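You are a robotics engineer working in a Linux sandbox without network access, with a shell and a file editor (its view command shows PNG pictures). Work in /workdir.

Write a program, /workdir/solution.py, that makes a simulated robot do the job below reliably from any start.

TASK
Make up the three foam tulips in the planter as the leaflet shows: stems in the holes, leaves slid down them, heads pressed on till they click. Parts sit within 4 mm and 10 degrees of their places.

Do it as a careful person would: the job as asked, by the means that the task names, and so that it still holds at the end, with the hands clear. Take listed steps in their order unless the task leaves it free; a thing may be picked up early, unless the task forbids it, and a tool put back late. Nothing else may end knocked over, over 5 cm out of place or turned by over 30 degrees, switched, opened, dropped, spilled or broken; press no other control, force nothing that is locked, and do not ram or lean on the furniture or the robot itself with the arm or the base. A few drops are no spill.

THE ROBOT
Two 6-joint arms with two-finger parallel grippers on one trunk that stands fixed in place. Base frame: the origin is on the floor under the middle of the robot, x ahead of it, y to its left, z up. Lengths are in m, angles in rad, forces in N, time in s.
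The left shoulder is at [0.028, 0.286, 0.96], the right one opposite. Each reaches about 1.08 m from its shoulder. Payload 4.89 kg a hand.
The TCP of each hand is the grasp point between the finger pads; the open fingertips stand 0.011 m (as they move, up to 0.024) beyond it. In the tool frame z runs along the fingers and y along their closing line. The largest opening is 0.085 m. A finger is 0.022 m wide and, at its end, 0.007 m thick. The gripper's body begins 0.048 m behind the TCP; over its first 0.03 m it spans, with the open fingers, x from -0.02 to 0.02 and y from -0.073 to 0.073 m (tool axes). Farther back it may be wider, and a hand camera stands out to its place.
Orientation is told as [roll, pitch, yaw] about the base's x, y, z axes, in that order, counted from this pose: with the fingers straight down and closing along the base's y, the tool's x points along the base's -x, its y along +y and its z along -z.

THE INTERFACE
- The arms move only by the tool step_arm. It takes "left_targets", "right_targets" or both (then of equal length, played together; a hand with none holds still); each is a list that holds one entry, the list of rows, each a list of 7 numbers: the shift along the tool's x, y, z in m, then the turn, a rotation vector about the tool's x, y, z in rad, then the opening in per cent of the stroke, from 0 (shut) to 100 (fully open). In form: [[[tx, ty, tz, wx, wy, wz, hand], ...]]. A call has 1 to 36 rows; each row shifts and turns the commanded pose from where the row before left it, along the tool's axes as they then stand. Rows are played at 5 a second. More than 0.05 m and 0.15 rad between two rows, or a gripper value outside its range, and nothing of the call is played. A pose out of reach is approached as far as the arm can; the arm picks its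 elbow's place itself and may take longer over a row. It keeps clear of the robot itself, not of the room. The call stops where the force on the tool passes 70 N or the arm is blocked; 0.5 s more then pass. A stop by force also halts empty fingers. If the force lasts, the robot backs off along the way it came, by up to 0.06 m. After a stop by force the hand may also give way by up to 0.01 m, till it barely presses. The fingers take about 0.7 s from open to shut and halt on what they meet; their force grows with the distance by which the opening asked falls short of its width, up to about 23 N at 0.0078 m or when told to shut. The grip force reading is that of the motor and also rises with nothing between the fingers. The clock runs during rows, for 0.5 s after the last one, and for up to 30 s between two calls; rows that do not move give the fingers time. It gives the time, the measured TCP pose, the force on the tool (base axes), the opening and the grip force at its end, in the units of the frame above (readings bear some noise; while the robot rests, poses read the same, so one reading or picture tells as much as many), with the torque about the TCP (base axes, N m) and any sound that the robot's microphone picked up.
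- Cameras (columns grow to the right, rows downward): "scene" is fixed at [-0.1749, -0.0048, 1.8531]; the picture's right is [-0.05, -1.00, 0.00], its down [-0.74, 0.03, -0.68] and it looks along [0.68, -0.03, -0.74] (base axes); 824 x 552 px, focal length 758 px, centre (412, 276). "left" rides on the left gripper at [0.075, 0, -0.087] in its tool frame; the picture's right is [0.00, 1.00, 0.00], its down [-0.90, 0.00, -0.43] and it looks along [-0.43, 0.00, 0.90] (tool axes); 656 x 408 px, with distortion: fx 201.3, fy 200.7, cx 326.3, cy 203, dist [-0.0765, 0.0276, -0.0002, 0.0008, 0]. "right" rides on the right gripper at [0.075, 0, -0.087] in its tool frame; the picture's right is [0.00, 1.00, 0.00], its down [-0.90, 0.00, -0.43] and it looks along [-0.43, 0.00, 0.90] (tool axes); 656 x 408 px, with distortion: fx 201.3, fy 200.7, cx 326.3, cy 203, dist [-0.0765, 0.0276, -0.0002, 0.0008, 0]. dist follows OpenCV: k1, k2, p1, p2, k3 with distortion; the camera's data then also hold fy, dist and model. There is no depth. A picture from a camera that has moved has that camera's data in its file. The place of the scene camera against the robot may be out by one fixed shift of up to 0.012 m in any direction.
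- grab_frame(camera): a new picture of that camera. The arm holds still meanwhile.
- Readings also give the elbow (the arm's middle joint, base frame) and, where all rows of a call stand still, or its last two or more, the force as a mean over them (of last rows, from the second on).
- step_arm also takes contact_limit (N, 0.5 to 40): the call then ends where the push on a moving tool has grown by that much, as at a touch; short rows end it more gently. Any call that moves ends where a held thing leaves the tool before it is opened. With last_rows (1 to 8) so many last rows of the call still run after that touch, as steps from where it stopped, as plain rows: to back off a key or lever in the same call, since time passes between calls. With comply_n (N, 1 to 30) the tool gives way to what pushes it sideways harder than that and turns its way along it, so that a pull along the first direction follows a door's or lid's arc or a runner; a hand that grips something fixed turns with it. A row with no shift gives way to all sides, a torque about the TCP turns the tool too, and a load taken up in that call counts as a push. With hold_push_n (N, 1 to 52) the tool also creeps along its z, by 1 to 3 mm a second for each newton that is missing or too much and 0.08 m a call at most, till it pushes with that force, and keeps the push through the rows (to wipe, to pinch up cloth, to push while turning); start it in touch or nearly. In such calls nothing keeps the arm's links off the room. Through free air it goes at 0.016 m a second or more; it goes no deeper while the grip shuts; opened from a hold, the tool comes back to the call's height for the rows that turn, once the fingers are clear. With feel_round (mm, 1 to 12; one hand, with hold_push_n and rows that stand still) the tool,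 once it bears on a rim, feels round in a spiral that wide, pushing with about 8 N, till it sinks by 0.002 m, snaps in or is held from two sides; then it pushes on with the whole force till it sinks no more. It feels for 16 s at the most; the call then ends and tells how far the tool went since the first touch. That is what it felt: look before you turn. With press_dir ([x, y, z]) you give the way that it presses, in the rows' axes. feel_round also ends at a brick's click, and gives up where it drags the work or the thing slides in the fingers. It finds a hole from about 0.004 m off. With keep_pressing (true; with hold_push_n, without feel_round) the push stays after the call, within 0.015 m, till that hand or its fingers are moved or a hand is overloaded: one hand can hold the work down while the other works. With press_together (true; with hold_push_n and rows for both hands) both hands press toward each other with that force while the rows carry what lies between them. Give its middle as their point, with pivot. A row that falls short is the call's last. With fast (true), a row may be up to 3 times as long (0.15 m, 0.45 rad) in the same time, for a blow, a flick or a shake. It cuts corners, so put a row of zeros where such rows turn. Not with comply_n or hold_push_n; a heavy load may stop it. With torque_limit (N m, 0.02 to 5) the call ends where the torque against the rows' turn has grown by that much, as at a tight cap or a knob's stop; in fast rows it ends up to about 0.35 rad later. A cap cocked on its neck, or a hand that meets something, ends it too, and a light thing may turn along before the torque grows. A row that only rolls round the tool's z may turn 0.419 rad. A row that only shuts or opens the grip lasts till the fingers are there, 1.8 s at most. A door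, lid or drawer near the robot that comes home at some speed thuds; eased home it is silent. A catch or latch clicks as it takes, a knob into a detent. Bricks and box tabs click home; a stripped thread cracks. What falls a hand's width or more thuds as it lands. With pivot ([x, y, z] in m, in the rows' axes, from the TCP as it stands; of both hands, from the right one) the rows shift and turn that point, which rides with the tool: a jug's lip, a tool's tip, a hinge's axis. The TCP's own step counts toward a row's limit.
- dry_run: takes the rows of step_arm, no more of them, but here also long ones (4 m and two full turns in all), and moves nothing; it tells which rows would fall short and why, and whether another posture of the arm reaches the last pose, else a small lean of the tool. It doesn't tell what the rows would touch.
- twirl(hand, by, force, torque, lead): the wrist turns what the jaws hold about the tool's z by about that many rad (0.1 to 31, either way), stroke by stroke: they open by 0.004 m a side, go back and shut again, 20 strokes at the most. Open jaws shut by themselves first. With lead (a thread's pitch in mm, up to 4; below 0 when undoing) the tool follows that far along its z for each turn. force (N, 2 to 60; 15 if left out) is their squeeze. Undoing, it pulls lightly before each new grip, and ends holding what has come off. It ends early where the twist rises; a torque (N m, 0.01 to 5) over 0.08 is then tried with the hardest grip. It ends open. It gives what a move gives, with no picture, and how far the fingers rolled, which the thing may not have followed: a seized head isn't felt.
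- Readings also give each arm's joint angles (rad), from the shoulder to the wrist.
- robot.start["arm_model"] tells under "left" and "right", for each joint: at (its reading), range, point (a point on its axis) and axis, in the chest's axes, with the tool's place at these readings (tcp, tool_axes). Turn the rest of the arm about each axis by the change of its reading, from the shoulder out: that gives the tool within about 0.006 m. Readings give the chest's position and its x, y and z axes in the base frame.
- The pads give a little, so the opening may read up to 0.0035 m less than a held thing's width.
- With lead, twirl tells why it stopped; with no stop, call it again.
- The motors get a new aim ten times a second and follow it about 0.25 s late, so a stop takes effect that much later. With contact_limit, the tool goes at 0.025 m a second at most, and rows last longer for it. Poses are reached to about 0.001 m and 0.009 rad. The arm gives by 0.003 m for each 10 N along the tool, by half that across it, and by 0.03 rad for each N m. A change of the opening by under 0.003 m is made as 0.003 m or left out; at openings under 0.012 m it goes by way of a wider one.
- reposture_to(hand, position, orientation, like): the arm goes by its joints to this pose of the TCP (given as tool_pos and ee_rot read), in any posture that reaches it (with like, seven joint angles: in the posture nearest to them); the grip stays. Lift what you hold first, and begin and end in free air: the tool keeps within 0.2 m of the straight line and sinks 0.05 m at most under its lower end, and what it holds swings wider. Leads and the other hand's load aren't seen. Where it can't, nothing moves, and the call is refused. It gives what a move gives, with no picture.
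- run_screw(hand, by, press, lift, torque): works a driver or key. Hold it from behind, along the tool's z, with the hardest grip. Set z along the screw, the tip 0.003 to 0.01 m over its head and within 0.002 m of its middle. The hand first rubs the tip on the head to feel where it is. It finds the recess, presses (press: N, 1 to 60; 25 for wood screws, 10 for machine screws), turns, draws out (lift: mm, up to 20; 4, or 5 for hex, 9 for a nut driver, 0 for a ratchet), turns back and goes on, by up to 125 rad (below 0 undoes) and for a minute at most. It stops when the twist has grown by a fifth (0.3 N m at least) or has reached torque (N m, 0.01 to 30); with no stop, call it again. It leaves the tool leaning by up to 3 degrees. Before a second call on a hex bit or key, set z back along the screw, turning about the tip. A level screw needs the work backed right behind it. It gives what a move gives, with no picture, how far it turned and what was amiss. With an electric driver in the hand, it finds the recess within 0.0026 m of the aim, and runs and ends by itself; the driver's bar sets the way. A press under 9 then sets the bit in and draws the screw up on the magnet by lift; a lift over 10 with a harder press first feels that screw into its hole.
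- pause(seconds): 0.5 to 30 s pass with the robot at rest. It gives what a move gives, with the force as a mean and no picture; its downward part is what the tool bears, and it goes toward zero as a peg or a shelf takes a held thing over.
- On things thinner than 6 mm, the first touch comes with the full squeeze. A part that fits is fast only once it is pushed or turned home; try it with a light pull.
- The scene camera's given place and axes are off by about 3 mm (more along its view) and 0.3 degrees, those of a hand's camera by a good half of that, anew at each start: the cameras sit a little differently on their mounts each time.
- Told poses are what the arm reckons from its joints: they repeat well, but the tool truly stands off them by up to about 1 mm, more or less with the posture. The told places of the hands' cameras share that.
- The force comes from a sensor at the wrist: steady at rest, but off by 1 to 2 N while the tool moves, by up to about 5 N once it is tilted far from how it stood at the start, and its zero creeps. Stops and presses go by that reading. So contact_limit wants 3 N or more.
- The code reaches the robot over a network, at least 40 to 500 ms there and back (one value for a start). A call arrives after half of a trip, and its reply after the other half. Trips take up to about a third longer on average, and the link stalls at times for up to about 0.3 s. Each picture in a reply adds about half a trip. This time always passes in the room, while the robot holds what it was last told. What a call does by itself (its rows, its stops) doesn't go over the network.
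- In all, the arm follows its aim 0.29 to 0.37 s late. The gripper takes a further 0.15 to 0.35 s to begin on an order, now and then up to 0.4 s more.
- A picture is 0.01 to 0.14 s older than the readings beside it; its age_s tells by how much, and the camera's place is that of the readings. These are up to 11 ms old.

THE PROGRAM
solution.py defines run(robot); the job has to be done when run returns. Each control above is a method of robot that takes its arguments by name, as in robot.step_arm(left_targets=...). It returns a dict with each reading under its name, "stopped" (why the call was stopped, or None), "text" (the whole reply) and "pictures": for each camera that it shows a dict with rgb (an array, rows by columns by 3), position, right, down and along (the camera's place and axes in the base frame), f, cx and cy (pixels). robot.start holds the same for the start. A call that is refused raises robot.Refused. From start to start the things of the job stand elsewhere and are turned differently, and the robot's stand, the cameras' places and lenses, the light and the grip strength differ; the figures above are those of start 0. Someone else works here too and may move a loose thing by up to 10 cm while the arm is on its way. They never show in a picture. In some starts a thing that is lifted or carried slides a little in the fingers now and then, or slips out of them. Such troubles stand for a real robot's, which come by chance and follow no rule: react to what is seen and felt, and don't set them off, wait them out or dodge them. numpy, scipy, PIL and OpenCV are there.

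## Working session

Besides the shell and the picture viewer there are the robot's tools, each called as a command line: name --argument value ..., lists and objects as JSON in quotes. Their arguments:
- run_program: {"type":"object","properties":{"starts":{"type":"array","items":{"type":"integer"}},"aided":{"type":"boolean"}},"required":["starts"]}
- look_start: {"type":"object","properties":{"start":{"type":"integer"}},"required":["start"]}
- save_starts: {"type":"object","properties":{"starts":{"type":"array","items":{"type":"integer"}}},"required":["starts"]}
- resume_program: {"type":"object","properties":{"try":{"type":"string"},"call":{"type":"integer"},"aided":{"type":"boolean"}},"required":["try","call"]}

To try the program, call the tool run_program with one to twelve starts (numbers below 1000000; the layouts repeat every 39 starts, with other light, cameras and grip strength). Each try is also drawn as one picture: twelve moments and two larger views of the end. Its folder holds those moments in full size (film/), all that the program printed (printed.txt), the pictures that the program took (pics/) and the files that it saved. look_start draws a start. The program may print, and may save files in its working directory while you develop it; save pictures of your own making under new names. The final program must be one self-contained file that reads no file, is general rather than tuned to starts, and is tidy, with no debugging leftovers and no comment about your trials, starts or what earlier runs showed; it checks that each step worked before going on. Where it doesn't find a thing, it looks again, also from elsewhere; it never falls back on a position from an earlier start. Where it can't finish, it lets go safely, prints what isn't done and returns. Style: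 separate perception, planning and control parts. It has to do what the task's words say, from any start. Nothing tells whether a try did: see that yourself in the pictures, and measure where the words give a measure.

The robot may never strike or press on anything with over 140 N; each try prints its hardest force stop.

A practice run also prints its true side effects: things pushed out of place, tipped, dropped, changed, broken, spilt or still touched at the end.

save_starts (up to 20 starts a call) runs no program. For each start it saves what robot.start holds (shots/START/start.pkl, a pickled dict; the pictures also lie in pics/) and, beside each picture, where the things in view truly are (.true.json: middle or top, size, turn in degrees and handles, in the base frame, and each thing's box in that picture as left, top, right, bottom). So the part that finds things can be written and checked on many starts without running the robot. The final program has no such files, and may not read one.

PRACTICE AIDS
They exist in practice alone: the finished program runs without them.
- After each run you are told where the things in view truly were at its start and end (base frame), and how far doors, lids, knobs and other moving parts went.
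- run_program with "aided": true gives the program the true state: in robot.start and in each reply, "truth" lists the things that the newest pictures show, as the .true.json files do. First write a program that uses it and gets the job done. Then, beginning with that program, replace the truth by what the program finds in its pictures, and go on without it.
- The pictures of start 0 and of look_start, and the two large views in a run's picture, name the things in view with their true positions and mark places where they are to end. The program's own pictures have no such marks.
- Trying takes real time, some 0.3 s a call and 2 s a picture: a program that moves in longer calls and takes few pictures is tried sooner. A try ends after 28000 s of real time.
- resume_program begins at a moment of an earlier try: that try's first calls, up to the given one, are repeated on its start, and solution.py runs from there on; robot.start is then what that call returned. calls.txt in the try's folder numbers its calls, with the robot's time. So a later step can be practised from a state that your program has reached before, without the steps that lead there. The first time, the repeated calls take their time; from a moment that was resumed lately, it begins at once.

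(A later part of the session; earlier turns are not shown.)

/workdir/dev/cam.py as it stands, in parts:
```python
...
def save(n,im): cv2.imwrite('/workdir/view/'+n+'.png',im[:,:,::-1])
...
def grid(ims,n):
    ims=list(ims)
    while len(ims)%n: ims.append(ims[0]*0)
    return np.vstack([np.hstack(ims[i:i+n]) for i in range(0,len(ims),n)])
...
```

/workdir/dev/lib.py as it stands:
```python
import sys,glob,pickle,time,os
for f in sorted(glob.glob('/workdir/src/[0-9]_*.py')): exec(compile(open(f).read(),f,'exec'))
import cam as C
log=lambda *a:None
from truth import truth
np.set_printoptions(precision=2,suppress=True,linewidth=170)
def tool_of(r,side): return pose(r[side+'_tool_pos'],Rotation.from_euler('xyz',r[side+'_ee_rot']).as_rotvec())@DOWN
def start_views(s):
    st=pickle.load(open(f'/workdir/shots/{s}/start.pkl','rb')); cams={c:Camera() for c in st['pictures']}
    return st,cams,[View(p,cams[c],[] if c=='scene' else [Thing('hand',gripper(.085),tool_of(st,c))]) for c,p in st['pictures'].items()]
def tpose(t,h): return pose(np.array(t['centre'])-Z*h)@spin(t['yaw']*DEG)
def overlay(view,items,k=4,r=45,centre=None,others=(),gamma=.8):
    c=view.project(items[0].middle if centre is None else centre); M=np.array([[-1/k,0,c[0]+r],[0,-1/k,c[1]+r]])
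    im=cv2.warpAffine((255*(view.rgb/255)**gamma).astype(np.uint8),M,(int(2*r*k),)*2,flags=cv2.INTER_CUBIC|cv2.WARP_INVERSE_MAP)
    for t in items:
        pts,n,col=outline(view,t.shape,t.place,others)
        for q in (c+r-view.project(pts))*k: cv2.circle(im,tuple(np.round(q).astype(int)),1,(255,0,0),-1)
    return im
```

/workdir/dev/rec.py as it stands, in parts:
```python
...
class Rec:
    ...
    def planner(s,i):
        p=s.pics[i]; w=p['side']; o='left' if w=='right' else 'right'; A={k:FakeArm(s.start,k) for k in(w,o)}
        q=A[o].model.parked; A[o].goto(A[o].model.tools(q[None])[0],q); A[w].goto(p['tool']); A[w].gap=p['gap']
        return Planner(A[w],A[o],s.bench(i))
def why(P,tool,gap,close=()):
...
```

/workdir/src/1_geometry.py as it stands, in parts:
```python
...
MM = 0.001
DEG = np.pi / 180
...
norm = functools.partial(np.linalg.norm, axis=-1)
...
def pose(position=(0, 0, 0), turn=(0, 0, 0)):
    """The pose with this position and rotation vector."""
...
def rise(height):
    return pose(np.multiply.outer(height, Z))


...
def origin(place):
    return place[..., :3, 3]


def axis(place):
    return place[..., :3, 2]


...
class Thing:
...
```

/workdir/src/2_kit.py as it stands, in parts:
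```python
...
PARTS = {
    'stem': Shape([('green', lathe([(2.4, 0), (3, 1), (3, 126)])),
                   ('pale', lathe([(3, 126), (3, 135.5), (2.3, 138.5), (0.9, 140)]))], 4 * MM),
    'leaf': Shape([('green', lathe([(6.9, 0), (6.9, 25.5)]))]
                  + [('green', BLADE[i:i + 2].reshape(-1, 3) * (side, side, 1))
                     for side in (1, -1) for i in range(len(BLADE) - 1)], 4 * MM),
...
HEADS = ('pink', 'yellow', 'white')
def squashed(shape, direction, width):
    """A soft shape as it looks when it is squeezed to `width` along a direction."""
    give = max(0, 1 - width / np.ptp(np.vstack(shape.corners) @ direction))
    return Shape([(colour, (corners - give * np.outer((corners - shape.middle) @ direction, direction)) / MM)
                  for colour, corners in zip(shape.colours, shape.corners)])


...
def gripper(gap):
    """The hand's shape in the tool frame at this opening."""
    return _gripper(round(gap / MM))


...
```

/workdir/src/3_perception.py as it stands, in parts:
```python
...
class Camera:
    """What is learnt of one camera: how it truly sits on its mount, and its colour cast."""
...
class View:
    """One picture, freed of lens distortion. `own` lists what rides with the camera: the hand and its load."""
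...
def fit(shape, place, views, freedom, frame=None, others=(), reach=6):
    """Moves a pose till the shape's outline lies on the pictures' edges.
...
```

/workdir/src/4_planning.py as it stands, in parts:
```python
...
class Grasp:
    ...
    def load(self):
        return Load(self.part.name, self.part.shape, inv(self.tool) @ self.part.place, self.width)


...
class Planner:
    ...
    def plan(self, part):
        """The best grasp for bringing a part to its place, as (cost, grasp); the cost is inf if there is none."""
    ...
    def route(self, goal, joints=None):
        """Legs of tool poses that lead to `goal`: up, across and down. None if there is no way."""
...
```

```bash
cd /workdir/dev; cat > t26.py <<'E'
from rec import *
import multiprocessing as mp
S=[q for q in pickle.load(open('held.pkl','rb')) if q['name']!='stem']
def view(q):
    q=dict(q); q['rgb']=cv2.imdecode(q['png'],1); cam=Camera(); cam.seat=q['seat']; cam.cast=q['cast']
    return View(q,cam,[Thing('hand',gripper(q['gap']),q['tool'])])
def one(k):
    q=S[k]; v=view(q); rng=np.random.default_rng(k); name=q['name']; out=[]
    for s in (0,rng.uniform(6,21)*MM):
        prior=pose(rng.normal(size=3)*.7*MM)@rise(s)@q['true']; shape=PARTS[name]
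        if name in HEADS: shape=squashed(shape,q['tool'][:3,1]@prior[:3,:3],q['gap']+.5*MM)
        play=4*DEG if name=='leaf' else 1*DEG; fits=[]
        for slide in np.arange(0,25,3)*MM:
            start=rise(-slide)@prior
            frame=pose(origin(start),Rotation.align_vectors([origin(start)-origin(v.place)],[Z])[0].as_rotvec())
            place,quality=fit(shape,start,[v],[2*MM,2*MM,.1*MM,play,play,play],frame,reach=8)
            fits.append((slide,quality,norm(origin(place)-origin(start)),*(origin(place)-origin(q['true']))))
        sight=origin(prior)-origin(v.place)
        out.append((k,name,s,np.degrees(np.arccos(-sight[2]/norm(sight))),np.array(fits),q['id']))
    return out
if __name__=='__main__':
    with mp.Pool(2) as p: res=sum(p.map(one,range(len(S))),[])
    pickle.dump(res,open('heldres.pkl','wb'))
E
time python t26.py; cat > t27.py <<'E'
import pickle,numpy as np
np.set_printoptions(precision=1,suppress=True,linewidth=170)
res=pickle.load(open('heldres.pkl','rb'))
for lat,pen in ((.025,.08),(.025,.05),(.025,.12),(.015,.08),(.04,.08),(.015,.12)):
  for kind in ('leaf','head'):
    for sl in (0,1):
        E=[]
        for k,name,s,ang,f,id in res:
            if (name=='leaf')!=(kind=='leaf') or (s>0)!=sl: continue
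            r=f[:,1]-f[:,2]/lat-pen*(f[:,0]>0); b=f[r.argmax()]; E.append((np.hypot(b[3],b[4])*1e3,abs(b[5])*1e3,b[1]))
            if (lat,pen)==(.025,.08) and (E[-1][0]>4.5 or E[-1][1]>7 or b[1]<.4): print('   ',id,name,'s%.0f ang%.0f'%(s*1e3,ang),'chose',b[0]*1e3,b[3:]*1e3,'q',np.round(f[:,1]*100))
        E=np.array(E); print(lat,pen,kind,sl,len(E),'lat',np.percentile(E[:,0],[50,90,98,100]),'z',np.percentile(E[:,1],[50,90,98,100]),'q',np.percentile(E[:,2],[0,2,50])*100)
E
python t27.py
```

```text
0.025 0.08 leaf 0 156 lat [1.3 1.9 2.3 2.4] z [0.6 1.2 1.8 2.4] q [51.8 60.  82.2]
    012_start24:38 leaf s16 ang8 chose 0.0 [ 0.  -1.7 15.2] q [84. 85. 89. 91. 91. 90. 90. 89. 83.]
    013_start14:38 leaf s8 ang8 chose 0.0 [-1.1  0.6  7.7] q [82. 86. 86. 85. 85. 83. 77. 73. 72.]
0.025 0.08 leaf 1 156 lat [1.4 2.2 2.7 3.4] z [ 1.2  3.3  4.7 15.2] q [50.5 62.5 83.8]
0.025 0.08 head 0 129 lat [1.  1.6 2.  3. ] z [0.6 1.2 1.8 2.6] q [40.  48.8 63.1]
    011_start2:54 white s10 ang33 chose 0.0 [0.9 4.8 6.7] q [59. 58. 53. 48. 49. 49. 47. 46. 44.]
0.025 0.08 head 1 129 lat [1.  2.  3.1 4.9] z [1.1 2.8 4.9 6.7] q [48.9 50.  64. ]
0.025 0.05 leaf 0 156 lat [1.3 1.9 2.3 2.4] z [0.6 1.4 2.4 3.3] q [51.8 60.  82.2]
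0.025 0.05 leaf 1 156 lat [1.4 2.2 2.4 3.4] z [1.2 3.1 4.5 6.7] q [50.5 62.5 83.8]
0.025 0.05 head 0 129 lat [1.  1.7 2.3 3. ] z [0.6 1.7 2.8 6.1] q [40.  48.8 63.8]
0.025 0.05 head 1 129 lat [1.  2.  2.9 3.7] z [1.1 2.8 4.7 5.5] q [48.9 50.  64. ]
0.025 0.12 leaf 0 156 lat [1.3 1.9 2.3 3. ] z [0.6 1.2 1.6 2.2] q [51.8 59.5 82.2]
0.025 0.12 leaf 1 156 lat [1.4 2.3 3.2 4.2] z [ 1.2  3.4  6.5 15.2] q [50.5 62.5 83.7]
0.025 0.12 head 0 129 lat [1.  1.6 2.  3. ] z [0.6 1.2 1.6 2.2] q [40.  48.8 63. ]
0.025 0.12 head 1 129 lat [1.  2.1 3.4 5. ] z [1.1 3.1 6.  7.5] q [48.9 50.  64.4]
0.015 0.08 leaf 0 156 lat [1.3 1.9 2.3 2.4] z [0.6 1.4 2.5 5.7] q [51.8 60.  82.2]
0.015 0.08 leaf 1 156 lat [1.3 2.  2.3 2.6] z [ 1.2  3.   4.7 15.2] q [50.5 58.9 82.1]
0.015 0.08 head 0 129 lat [1.  1.6 2.  3. ] z [0.6 1.4 2.4 2.8] q [40.  48.8 63.6]
0.015 0.08 head 1 129 lat [1.  1.8 2.3 2.6] z [1.1 2.8 4.4 5. ] q [48.9 49.4 63.6]
0.04 0.08 leaf 0 156 lat [1.3 1.9 2.3 3. ] z [0.6 1.2 1.6 2.2] q [51.8 59.5 82.2]
0.04 0.08 leaf 1 156 lat [1.4 2.3 3.4 5. ] z [ 1.3  3.8  6.6 15.2] q [50.5 62.5 84.1]
0.04 0.08 head 0 129 lat [1.  1.7 2.3 3. ] z [0.6 1.3 2.  5.4] q [40.  48.8 63.6]
0.04 0.08 head 1 129 lat [1.2 2.6 3.6 4.9] z [1.2 4.4 6.  7.5] q [48.9 50.3 65.6]
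0.015 0.12 leaf 0 156 lat [1.3 1.9 2.3 3. ] z [0.6 1.2 1.6 2.2] q [51.8 59.5 82.2]
0.015 0.12 leaf 1 156 lat [1.3 2.  2.3 3.2] z [ 1.2  3.1  4.7 15.2] q [50.5 58.9 82.1]
0.015 0.12 head 0 129 lat [1.  1.6 2.  3. ] z [0.6 1.2 1.7 2.6] q [40.  48.8 63.1]
0.015 0.12 head 1 129 lat [1.  1.8 2.4 2.8] z [ 1.1  2.8  4.8 20. ] q [33.  48.9 63.6]
real	0m50.188s
user	1m37.866s
sys	0m0.211s
```

```bash
cd /workdir; cat > dev/t28.py <<'E'
import glob,re,collections
out=collections.defaultdict(list)
for f in glob.glob('/workdir/runs/01[2-9]*/log.txt'):
    last=None
    for l in open(f):
        m=re.search(r'gap ([\d.]+) ([\d.]+) t',l)
        if m: last=(float(m[1]),float(m[2]))
        m=re.search(r'held ([\d.]+) (\S+) \S+ <(\w+) e\[(\S+) (\S+) (\S+)\]',l)
        if m: out[m[3] if m[3] in('leaf','stem') else 'head', abs(float(m[6]))<30 and abs(float(m[4]))<30].append(last)
for k,v in out.items(): print(k,len(v),sorted(set(v),key=lambda x:x[1])[:8])
E
python dev/t28.py; cat > dev/t29.py <<'E'
from rec import *
R=Rec('013_start14'); P=R.planner(161); B=P.bench
part=[t for t in B.loose if t.name=='yellow'][0]; print(part.middle, origin(P.arm.tool), B.table.place)
c,g=P.plan(part); print(c, origin(g.tool), axis(g.tool))
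for gap in (.085,.0465):
    P.arm.gap=gap; print(gap, P.route(g.standoff) is not None, why(P,g.standoff,gap), why(P,P.arm.tool,gap))
E
cd dev; python t29.py; sed -n '/^5\(19\|20\) /p' ../runs/013_start14/log.txt | cut -c1-250
```

```text
('stem', True) 93 [(6.0, 20.3), (6.0, 21.1), (6.0, 21.2), (6.0, 21.3), (6.0, 21.4), (6.1, 21.5), (6.0, 21.9), (6.0, 22.0)]
('leaf', True) 101 [(14.3, 0.8), (14.3, 1.3), (52.6, 3.3), (16.5, 3.8), (16.3, 4.0), (16.3, 4.1), (16.5, 4.2), (16.5, 4.3)]
('head', True) 92 [(30.5, 1.1), (30.9, 1.2), (30.8, 1.3), (30.7, 1.3), (30.3, 1.4), (30.5, 1.4), (30.9, 1.5), (30.5, 1.6)]
('head', False) 6 [(55.3, 0.0), (20.8, 0.0), (34.5, 0.0), (21.9, 0.1), (18.1, 0.1), (30.7, 0.2)]
('leaf', False) 11 [(55.4, 0.0), (51.1, 0.0), (14.4, 0.1), (46.8, 0.1), (13.6, 0.1), (55.9, 0.1), (14.0, 0.1), (12.8, 0.1)]
[0.3  0.14 0.74] [ 0.7  -0.09  0.89] [[ 0.71  0.71  0.    0.69]
 [-0.71  0.71  0.   -0.03]
 [ 0.    0.    1.    0.72]
 [ 0.    0.    0.    1.  ]]
4.656481729815452 [0.31 0.16 0.75] [-0.32 -0.7  -0.64]
0.085 True {'strain': 2.1, 'all': 20.0, 'floor': 49.3, 'trunk': 153} {'strain': 0.0, 'all': 20.0, 'floor': 161.4, 'trunk': 285}
0.0465 True {'strain': 2.1, 'all': 20.0, 'floor': 47.5, 'trunk': 153} {'strain': 0.0, 'all': 14.1, 'floor': 150.8, 'trunk': 285}
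519 p161   planter 0.85 [-0.1 0.2 -0.0] -0.05
519 p161 planter <planter e[-1.0 1.6 -0.0] t0.0/0.0 y0.4>
519 p161   cand yellow 0.60 0.72 <yellow e[1.1 0.4 -1.4] t95.3/97.0>
519 p161 stock <rack e[-3.1 3.1 0.0] t0.0/0.0> <board e[-0.2 -4.0 3.0] t0.0/0.0> <board e[2.0 -3.6 0.0] t0.0/0.0> <yellow e[1.1 0.4 -1.4] t95.3/97.0>
519 p161 PICK <yellow e[1.1 0.4 -1.4] t95.3/97.0> 3.28 slant 60.00 w 34.50
520 p161     mv 2  e [0.0 0.0 0.1] 0.06 F [0.0 0.6 0.3] gap 46.40 0.10 t 1135.30  
520 p161 SETBACK there is no free way
```

```bash
cd /workdir/dev; grep -E 'stock|cand' ../runs/013_start9/log.txt | sed -n 20,34p | cut -c1-200; grep -E 'mv' ../runs/013_start14/log.txt | sed -n '/^ 9[2-5] /p' | cut -c1-150;  cat > t30.py <<'E'
from rec import *
R=Rec('013_start9')
ims=[R.view(i).rgb.astype(np.uint8) for i in (96,99,100,102)]
C.save('a',C.grid(ims,2))
E
python t30.py
```

```text
184 p58 stock <rack e[-0.2 1.1 0.0] t0.0/0.0> <board e[1.2 -2.3 3.0] t0.0/0.0> <board e[0.9 -6.3 0.0] t0.0/0.0> <yellow e[0.9 1.9 -0.2] t1.6/0.0> <pink e[0.8 2.0 -1.2] t0.4/0.0> <white e[0.6 1.8 -0.4]
217 p69   cand yellow 0.60 0.70 <yellow e[0.8 2.2 -0.3] t0.6/0.0>
217 p69   cand pink 0.60 0.72 <pink e[0.6 1.6 -1.2] t0.5/0.0>
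217 p69   cand white 0.60 0.68 <white e[0.6 1.9 -0.7] t0.5/0.0>
217 p69   cand leaf 0.60 0.69 <leaf e[1.0 1.6 -0.6] t0.2/0.0 y1.2>
217 p69 stock <rack e[-2.5 3.0 0.0] t0.0/0.0> <board e[1.2 -2.3 3.0] t0.0/0.0> <board e[0.9 -6.3 0.0] t0.0/0.0> <yellow e[0.8 2.2 -0.3] t0.6/0.0> <pink e[0.6 1.6 -1.2] t0.5/0.0> <white e[0.6 1.9 -0.7]
340 p102   cand yellow 0.38 0.41 <yellow e[-7.5 -6.9 -10.1] t109.1/180.0>
340 p102 stock <rack e[-1.9 4.9 0.0] t0.0/0.0> <board e[-0.9 -0.1 3.0] t0.0/0.0> <board e[0.9 -2.0 0.0] t0.0/0.0> <yellow e[-7.5 -6.9 -10.1] t109.1/180.0>
362 p111   cand yellow 0.38 0.50 <yellow e[2.8 3.5 -9.7] t62.0/180.0>
362 p111 stock <rack e[-3.9 2.6 0.0] t0.0/0.0> <board e[-0.9 -0.1 3.0] t0.0/0.0> <board e[3.1 -4.1 0.0] t0.0/0.0> <yellow e[2.8 3.5 -9.7] t62.0/180.0>
383 p120   cand yellow 0.38 0.46 <yellow e[-4.8 -7.4 -6.3] t125.9/180.0>
383 p120 stock <rack e[-0.6 5.3 0.0] t0.0/0.0> <board e[1.2 -2.3 3.0] t0.0/0.0> <board e[-1.2 -4.1 0.0] t0.0/0.0> <yellow e[-4.8 -7.4 -6.3] t125.9/180.0>
405 p129   cand yellow 0.50 0.50 <yellow e[-0.4 -8.7 -14.4] t83.7/180.0>
405 p129 stock <rack e[-2.5 3.0 0.0] t0.0/0.0> <board e[1.2 -2.3 3.0] t0.0/0.0> <board e[0.9 -2.0 0.0] t0.0/0.0> <yellow e[-0.4 -8.7 -14.4] t83.7/180.0>
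426 p138   cand yellow 0.38 0.47 <yellow e[0.7 2.1 -4.4] t51.2/180.0>
 92 p27     mv 2  e [-0.0 0.4 0.4] 0.15 F [0.1 0.2 0.5] gap 30.80 0.10 t 177.70  
 93 p27     mv 5  e [0.4 -1.0 -0.2] 0.47 F [0.2 0.3 0.5] gap 15.90 14.10 t 181.10  
 94 p27     mv 10 8 e [0.2 0.4 -0.4] 0.21 F [0.1 0.3 -0.3] gap 15.90 13.90 t 183.80  
 95 p27     mv 4  e [-0.4 0.4 0.7] 0.40 F [0.2 0.3 -0.5] gap 15.90 14.00 t 185.40  
```

View /workdir/view/a.png

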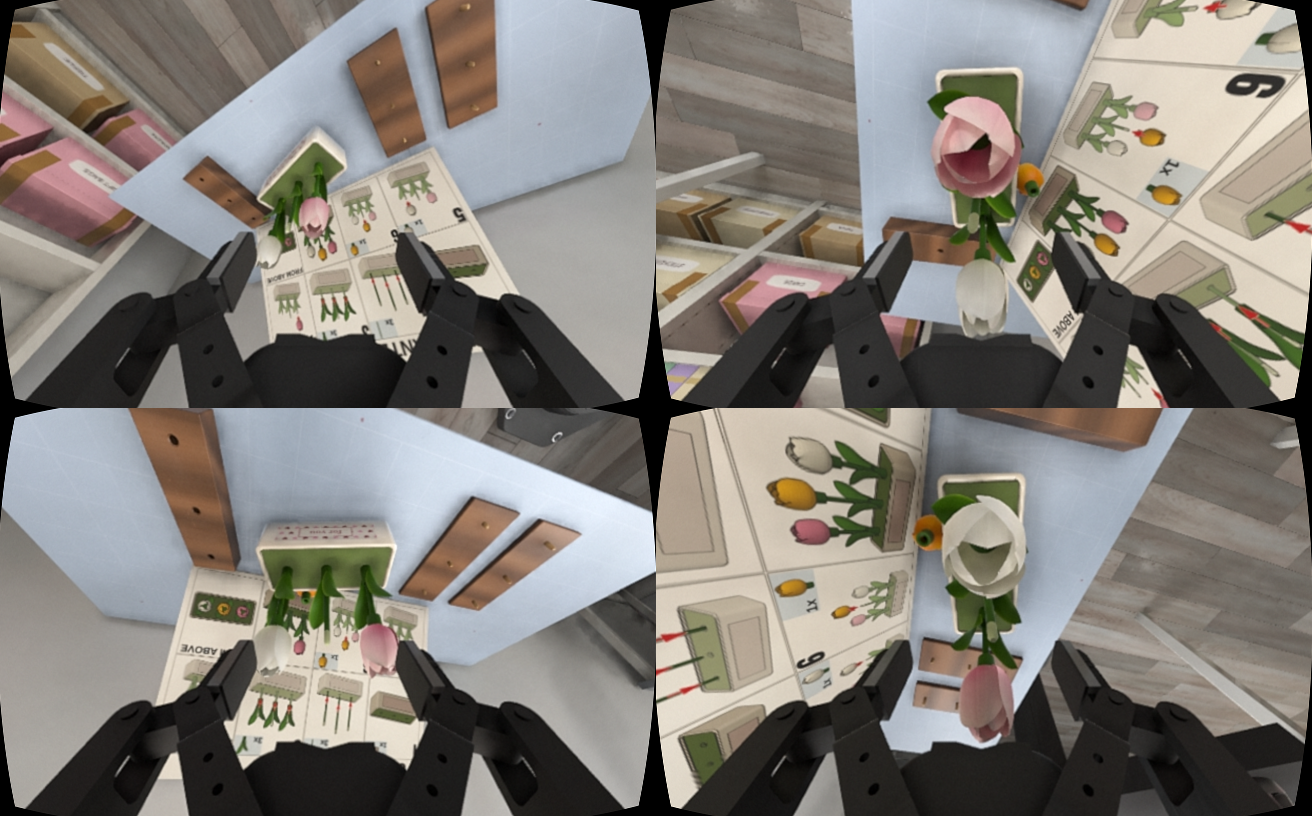

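```bash
cd /workdir; grep -B3 'no longer' runs/013_start20/log.txt | cut -c1-170; grep -h refit runs/01[1-3]*/log.txt | awk '{n=$6; print n, $4, $5}' | sort -k1,1 -k2,2n | awk '{c[$1]++; if (c[$1]<=5) printf "%s %s %s | ", $1,$2,$3} END{print ""}'; grep -h 'measure' runs/01[2-3]*/log.txt | sed 's/.*measure (.\([a-z]*\)., [0-9])/\1/' | sort -k1,1 -k2,2n | awk '{c[$1]++; if (c[$1]<=4) print}' | cut -c1-140
```

```text
 41 p16 PICK <stem e[1.1 -1.7 -0.9] t1.1/1.0> 0.11 slant 0.00 w 6.00
 42 p16     mv 11  e [0.2 -0.0 0.2] 0.15 F [-0.5 0.5 -0.2] gap 23.90 0.00 t 106.50  
 43 p17   refit 0.47 0.30 <stem e[1.6 -1.8 -0.9] t1.1/1.0>
 43 p17 SETBACK the stem part is no longer where it was
<leaf 0.00 0.00 | <leaf 0.74 0.97 | <leaf 0.74 0.97 | <leaf 0.75 0.97 | <leaf 0.75 0.97 | <pink 0.63 1.00 | <pink 0.64 1.00 | <pink 0.68 1.00 | <pink 0.69 1.00 | <pink 0.69 1.00 | <stem 0.47 0.30 | <stem 0.52 0.48 | <stem 0.52 0.63 | <stem 0.53 0.52 | <stem 0.54 0.70 | <white 0.00 0.00 | <white 0.62 1.00 | <white 0.64 0.97 | <white 0.66 1.00 | <white 0.66 1.00 | <yellow 0.60 1.00 | <yellow 0.63 1.00 | <yellow 0.63 1.00 | <yellow 0.65 1.00 | <yellow 0.70 1.00 | 
214 p67 SETBACK a move was stopped: stopped in row 2 (right hand): the held thing left the tool; the commanded pose is now the measured one
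223 p63 SETBACK a move was stopped: stopped in row 2 (right hand): the held thing left the tool; the commanded pose is now the measured one
228 p67 SETBACK a move was stopped: stopped in row 1 (right hand): the held thing left the tool; the commanded pose is now the measured one
229 p67 SETBACK a move was stopped: stopped in row 9 (right hand): the held thing left the tool; the commanded pose is now the measured one
272 p83 SETBACK a move was stopped: stopped in row 2 (right hand): the held thing left the tool; the commanded pose is now the measured one
278 p79 SETBACK a move was stopped: stopped in row 2 (right hand): the held thing left the tool; the commanded pose is now the measured one
283 p88 SETBACK a move was stopped: stopped in row 11 (right hand): the held thing left the tool; the commanded pose is now the measured one
leaf 0.12 [0.2 0.5 0.4 0.2] <leaf e[-31.5 38.0 0.4] t0.2/0.0 y-73.0> off 0.50 -72.64
leaf 0.61 [1.0] <leaf e[-1.4 0.0 0.7] t0.5/0.0 y0.5> off 0.86 1.10
leaf 0.66 [0.9 0.9] <leaf e[0.7 -0.6 0.9] t0.7/0.0 y0.2> off 1.36 -3.42
leaf 0.66 [1.0 0.5] <leaf e[1.1 -0.4 -0.5] t0.7/0.0 y0.3> off 1.17 3.38
pink 0.57 [1.0] <pink e[0.3 0.2 -1.2] t0.8/0.0> off 1.77 -0.00
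pink 0.59 [1.0] <pink e[0.6 0.3 -0.9] t0.8/1.0> off 1.87 0.00
pink 0.61 [1.0] <pink e[-0.2 0.1 -1.2] t0.9/0.0> off 1.96 -0.00
pink 0.61 [1.0] <pink e[0.8 0.5 -0.9] t0.9/1.0> off 2.09 0.00
stem 0.59 [1.0] <stem e[0.1 1.0 -0.2] t0.5/1.0> off 0.36 -0.00
stem 0.64 [1.0] <stem e[0.9 -1.5 0.0] t0.8/1.0> off 0.57 -0.00
stem 0.66 [1.0] <stem e[1.1 -0.3 0.1] t0.1/0.0> off 0.17 -0.00
stem 0.67 [1.0] <stem e[0.3 0.6 -0.3] t0.9/1.0> off 0.98 -0.00
white 0.14 [1.0] <white e[16.9 13.2 90.7] t1.6/97.0> off 3.49 -0.01
white 0.15 [0.6 0.3 1.0 0.9] <white e[18.7 16.9 90.9] t0.3/97.0> off 0.58 0.00
white 0.15 [0.9 0.3 1.0 0.9] <white e[18.0 15.7 90.7] t0.3/97.0> off 0.78 -0.00
white 0.15 [0.9 0.3 1.0 0.9] <white e[18.2 16.3 90.8] t0.1/97.0> off 0.24 -0.00
yellow 0.02 [0.1 0.0 0.4 0.3] <yellow e[-39.7 23.6 20.2] t0.7/0.0> off 1.90 0.00
yellow 0.02 [0.1] <yellow e[34.2 -34.5 20.0] t0.1/1.0> off 0.24 0.00
yellow 0.03 [0.1 0.0 0.5 0.5] <yellow e[-41.0 23.2 20.2] t0.5/0.0> off 1.33 0.00
yellow 0.03 [0.1 0.0 0.5 0.5] <yellow e[-42.5 24.1 20.2] t0.4/0.0> off 0.95 0.00
```

```bash
cd /workdir; grep -B3 -A26 'refit 0.00 0.00 <leaf' runs/01[1-3]*/log.txt | grep -v 'mv ' | cut -c1-220;  grep -B3 'refit 0.00 0.00 <leaf' runs/01[1-3]*/log.txt | cut -c1-220; for s in 20 21; do echo == $s; grep -E 'FAULT|SETBACK|SET DOWN|STOP|PINCH|END' runs/013_start$s/log.txt | cut -c1-130; done
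```

```text
runs/011_start7/log.txt-131 p42 PICK <leaf e[-115.2 -64.9 -36.2] t108.3/0.0 y-65.3> 2 14.95 70.00
runs/011_start7/log.txt-133 p43   pres bo:1.00 bo:1.00 wh:1.00 le:0.00 le:0.90
runs/011_start7/log.txt:133 p43   refit 0.00 0.00 <leaf e[-115.2 -64.9 -36.2] t108.3/0.0 y-64.6>
runs/011_start7/log.txt-133 p43 SETBACK the leaf is no longer where it was
runs/011_start7/log.txt-144 p48   cand yellow 0.84 0.94 <yellow e[1.5 1.3 -0.7] t0.3/0.0>
runs/011_start7/log.txt-144 p48   cand pink 0.77 0.94 <pink e[1.6 0.0 -0.5] t0.9/0.0>
runs/011_start7/log.txt-144 p48   cand white 0.83 0.97 <white e[2.4 0.8 -1.2] t1.5/0.0>
runs/011_start7/log.txt-144 p48   cand leaf 0.80 0.91 <leaf e[1.8 0.4 -0.6] t86.6/87.0>
runs/011_start7/log.txt-144 p48 stock <rack [841.0 -248.5 736.0] t0 y48> <board e[2.8 -4.4 0.0] t0.0/0.0> <board e[0.4 -1.8 3.0] t0.0/0.0> <yellow e[1.5 1.3 -0.7] t0.3/0.0> <pink e[1.6 0.0 -0.5] t0.9/0.0> <white e[2.4 0.
runs/011_start7/log.txt-144 p48 PICK <leaf e[1.8 0.4 -0.6] t86.6/87.0> 2 7.25 70.00
runs/011_start7/log.txt-147 p49   pres bo:1.00 bo:1.00 ye:1.00 le:1.00
runs/011_start7/log.txt-147 p49   refit 0.93 1.00 <leaf e[1.2 1.1 -0.6] t86.6/87.0>
runs/011_start7/log.txt-153 p50   held 0.80 1.00 20.00 <leaf e[0.3 0.5 2.6] t84.4/88.0> d [-1.1 -0.2 -3.2] [0.8 -2.2 -0.3]
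runs/011_start7/log.txt-155 p51   held 0.59 0.71 20.00 <leaf e[0.1 -2.3 1.1] t2.3/4.0 y-0.1> d [0.0 0.1 0.6] [-0.3 -2.3 -0.9]
runs/011_start7/log.txt-155 p51   planter 0.72 [-1.5 -1.0 -0.0] -0.51
runs/011_start7/log.txt-131 p42 PICK <leaf e[-115.2 -64.9 -36.2] t108.3/0.0 y-65.3> 2 14.95 70.00
runs/011_start7/log.txt-132 p42     mv 16  e [0.1 0.6 -0.4] 0.16 F [0.6 0.3 -0.7] gap 30.80 0.10 t 239.40  
runs/011_start7/log.txt-133 p43   pres bo:1.00 bo:1.00 wh:1.00 le:0.00 le:0.90
runs/011_start7/log.txt:133 p43   refit 0.00 0.00 <leaf e[-115.2 -64.9 -36.2] t108.3/0.0 y-64.6>
== 20
 41 p16 FAULT slide 15.05
 43 p17 SETBACK the stem part is no longer where it was
 63 p26 FAULT slide 14.47
 84 p31 FAULT slide 7.31
103 p36 FAULT slide 20.48
133 p43 SET DOWN <leaf e[-116.8 86.1 -84.2] t0.1/0.0 y3.9> 0.00
155 p52 FAULT slide 11.27
185 p59 SETBACK the leaf part is not in the hand
205 p68 FAULT slide 9.22
215 p70 SETBACK the leaf part is not in the hand
235 p79 FAULT slide 20.51
261 p87 FAULT slide 20.97
320 p99 FAULT slide 6.11
357 p108 END stem 0 <stem e[0.5 -0.2 0.0] t0.0/1.0> 0.58 0.00 False
357 p108 END stem 2 <stem e[0.8 -0.2 0.0] t0.0/1.0> 0.39 0.00 False
357 p108 END stem 1 <stem e[-0.4 -1.2 0.0] t0.0/0.0> 0.46 -0.01 False
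357 p108 END leaf 0 <leaf e[-0.5 -0.2 0.5] t0.0/0.0 y3.6> 1.36 -3.42 False
357 p108 END leaf 2 <leaf e[0.8 -0.2 0.5] t0.0/0.0 y-1.4> 0.60 1.04 False
357 p108 END leaf 1 <leaf e[-0.4 -1.2 0.5] t0.0/0.0 y-1.4> 1.36 1.11 False
357 p108 END pink 0 <pink e[1.5 0.8 0.0] t0.0/1.0> 2.21 0.00 True
357 p108 END white 2 <white e[1.8 -0.2 0.0] t0.0/1.0> 1.14 -0.01 True
357 p108 END yellow 1 <yellow e[-1.4 -1.2 0.0] t0.0/0.0> 1.98 0.01 True
== 21
 19 p11 FAULT slide 6.57
 61 p21 FAULT slide 6.13
104 p31 FAULT slide 9.19
115 p33 SETBACK the leaf part is not in the hand
134 p42 FAULT slide 17.71
157 p47 FAULT slide 18.66
167 p49 SETBACK the leaf part is not in the hand
198 p60 SETBACK a move was stopped in row 22 (left hand): the held thing left the tool
201 p61 SETBACK the leaf part is not in the hand
220 p70 FAULT slide 12.59
231 p72 SET DOWN <leaf e[181.5 -143.7 -74.8] t87.0/87.0> -0.00
252 p81 FAULT slide 10.28
281 p89 PINCH 0.26
287 p89 PINCH 0.47
299 p92 PINCH 0.26
312 p95 PINCH 0.36
351 p104 FAULT slide 13.01
365 p106 SET DOWN <white e[208.6 -30.6 1.1] t0.3/0.0> 0.00
387 p115 FAULT slide 16.52
418 p121 FAULT slide 18.98
453 p130 END stem 0 <stem e[-0.1 -0.7 0.1] t0.0/1.0> 1.28 0.00 False
453 p130 END stem 2 <stem e[0.9 -0.4 0.1] t0.0/1.0> 0.53 -0.00 False
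453 p130 END stem 1 <stem e[-0.1 -1.1 0.1] t0.0/1.0> 0.45 -0.00 False
453 p130 END leaf 1 <leaf e[-0.1 -1.1 0.6] t0.0/0.0 y3.9> 1.33 -3.48 False
453 p130 END leaf 0 <leaf e[-0.1 -0.7 0.6] t0.0/0.0 y4.9> 1.63 -4.62 False
453 p130 END leaf 2 <leaf e[0.9 -0.4 0.6] t0.0/0.0 y-3.1> 1.17 3.38 False
453 p130 END pink 0 <pink e[-1.1 -0.7 0.1] t0.0/1.0> 2.43 -0.01 True
453 p130 END white 2 <white e[1.9 -0.4 0.1] t0.0/1.0> 1.69 0.00 True
453 p130 END yellow 1 <yellow e[-1.1 -1.1 0.1] t0.0/1.0> 1.84 0.00 True
```

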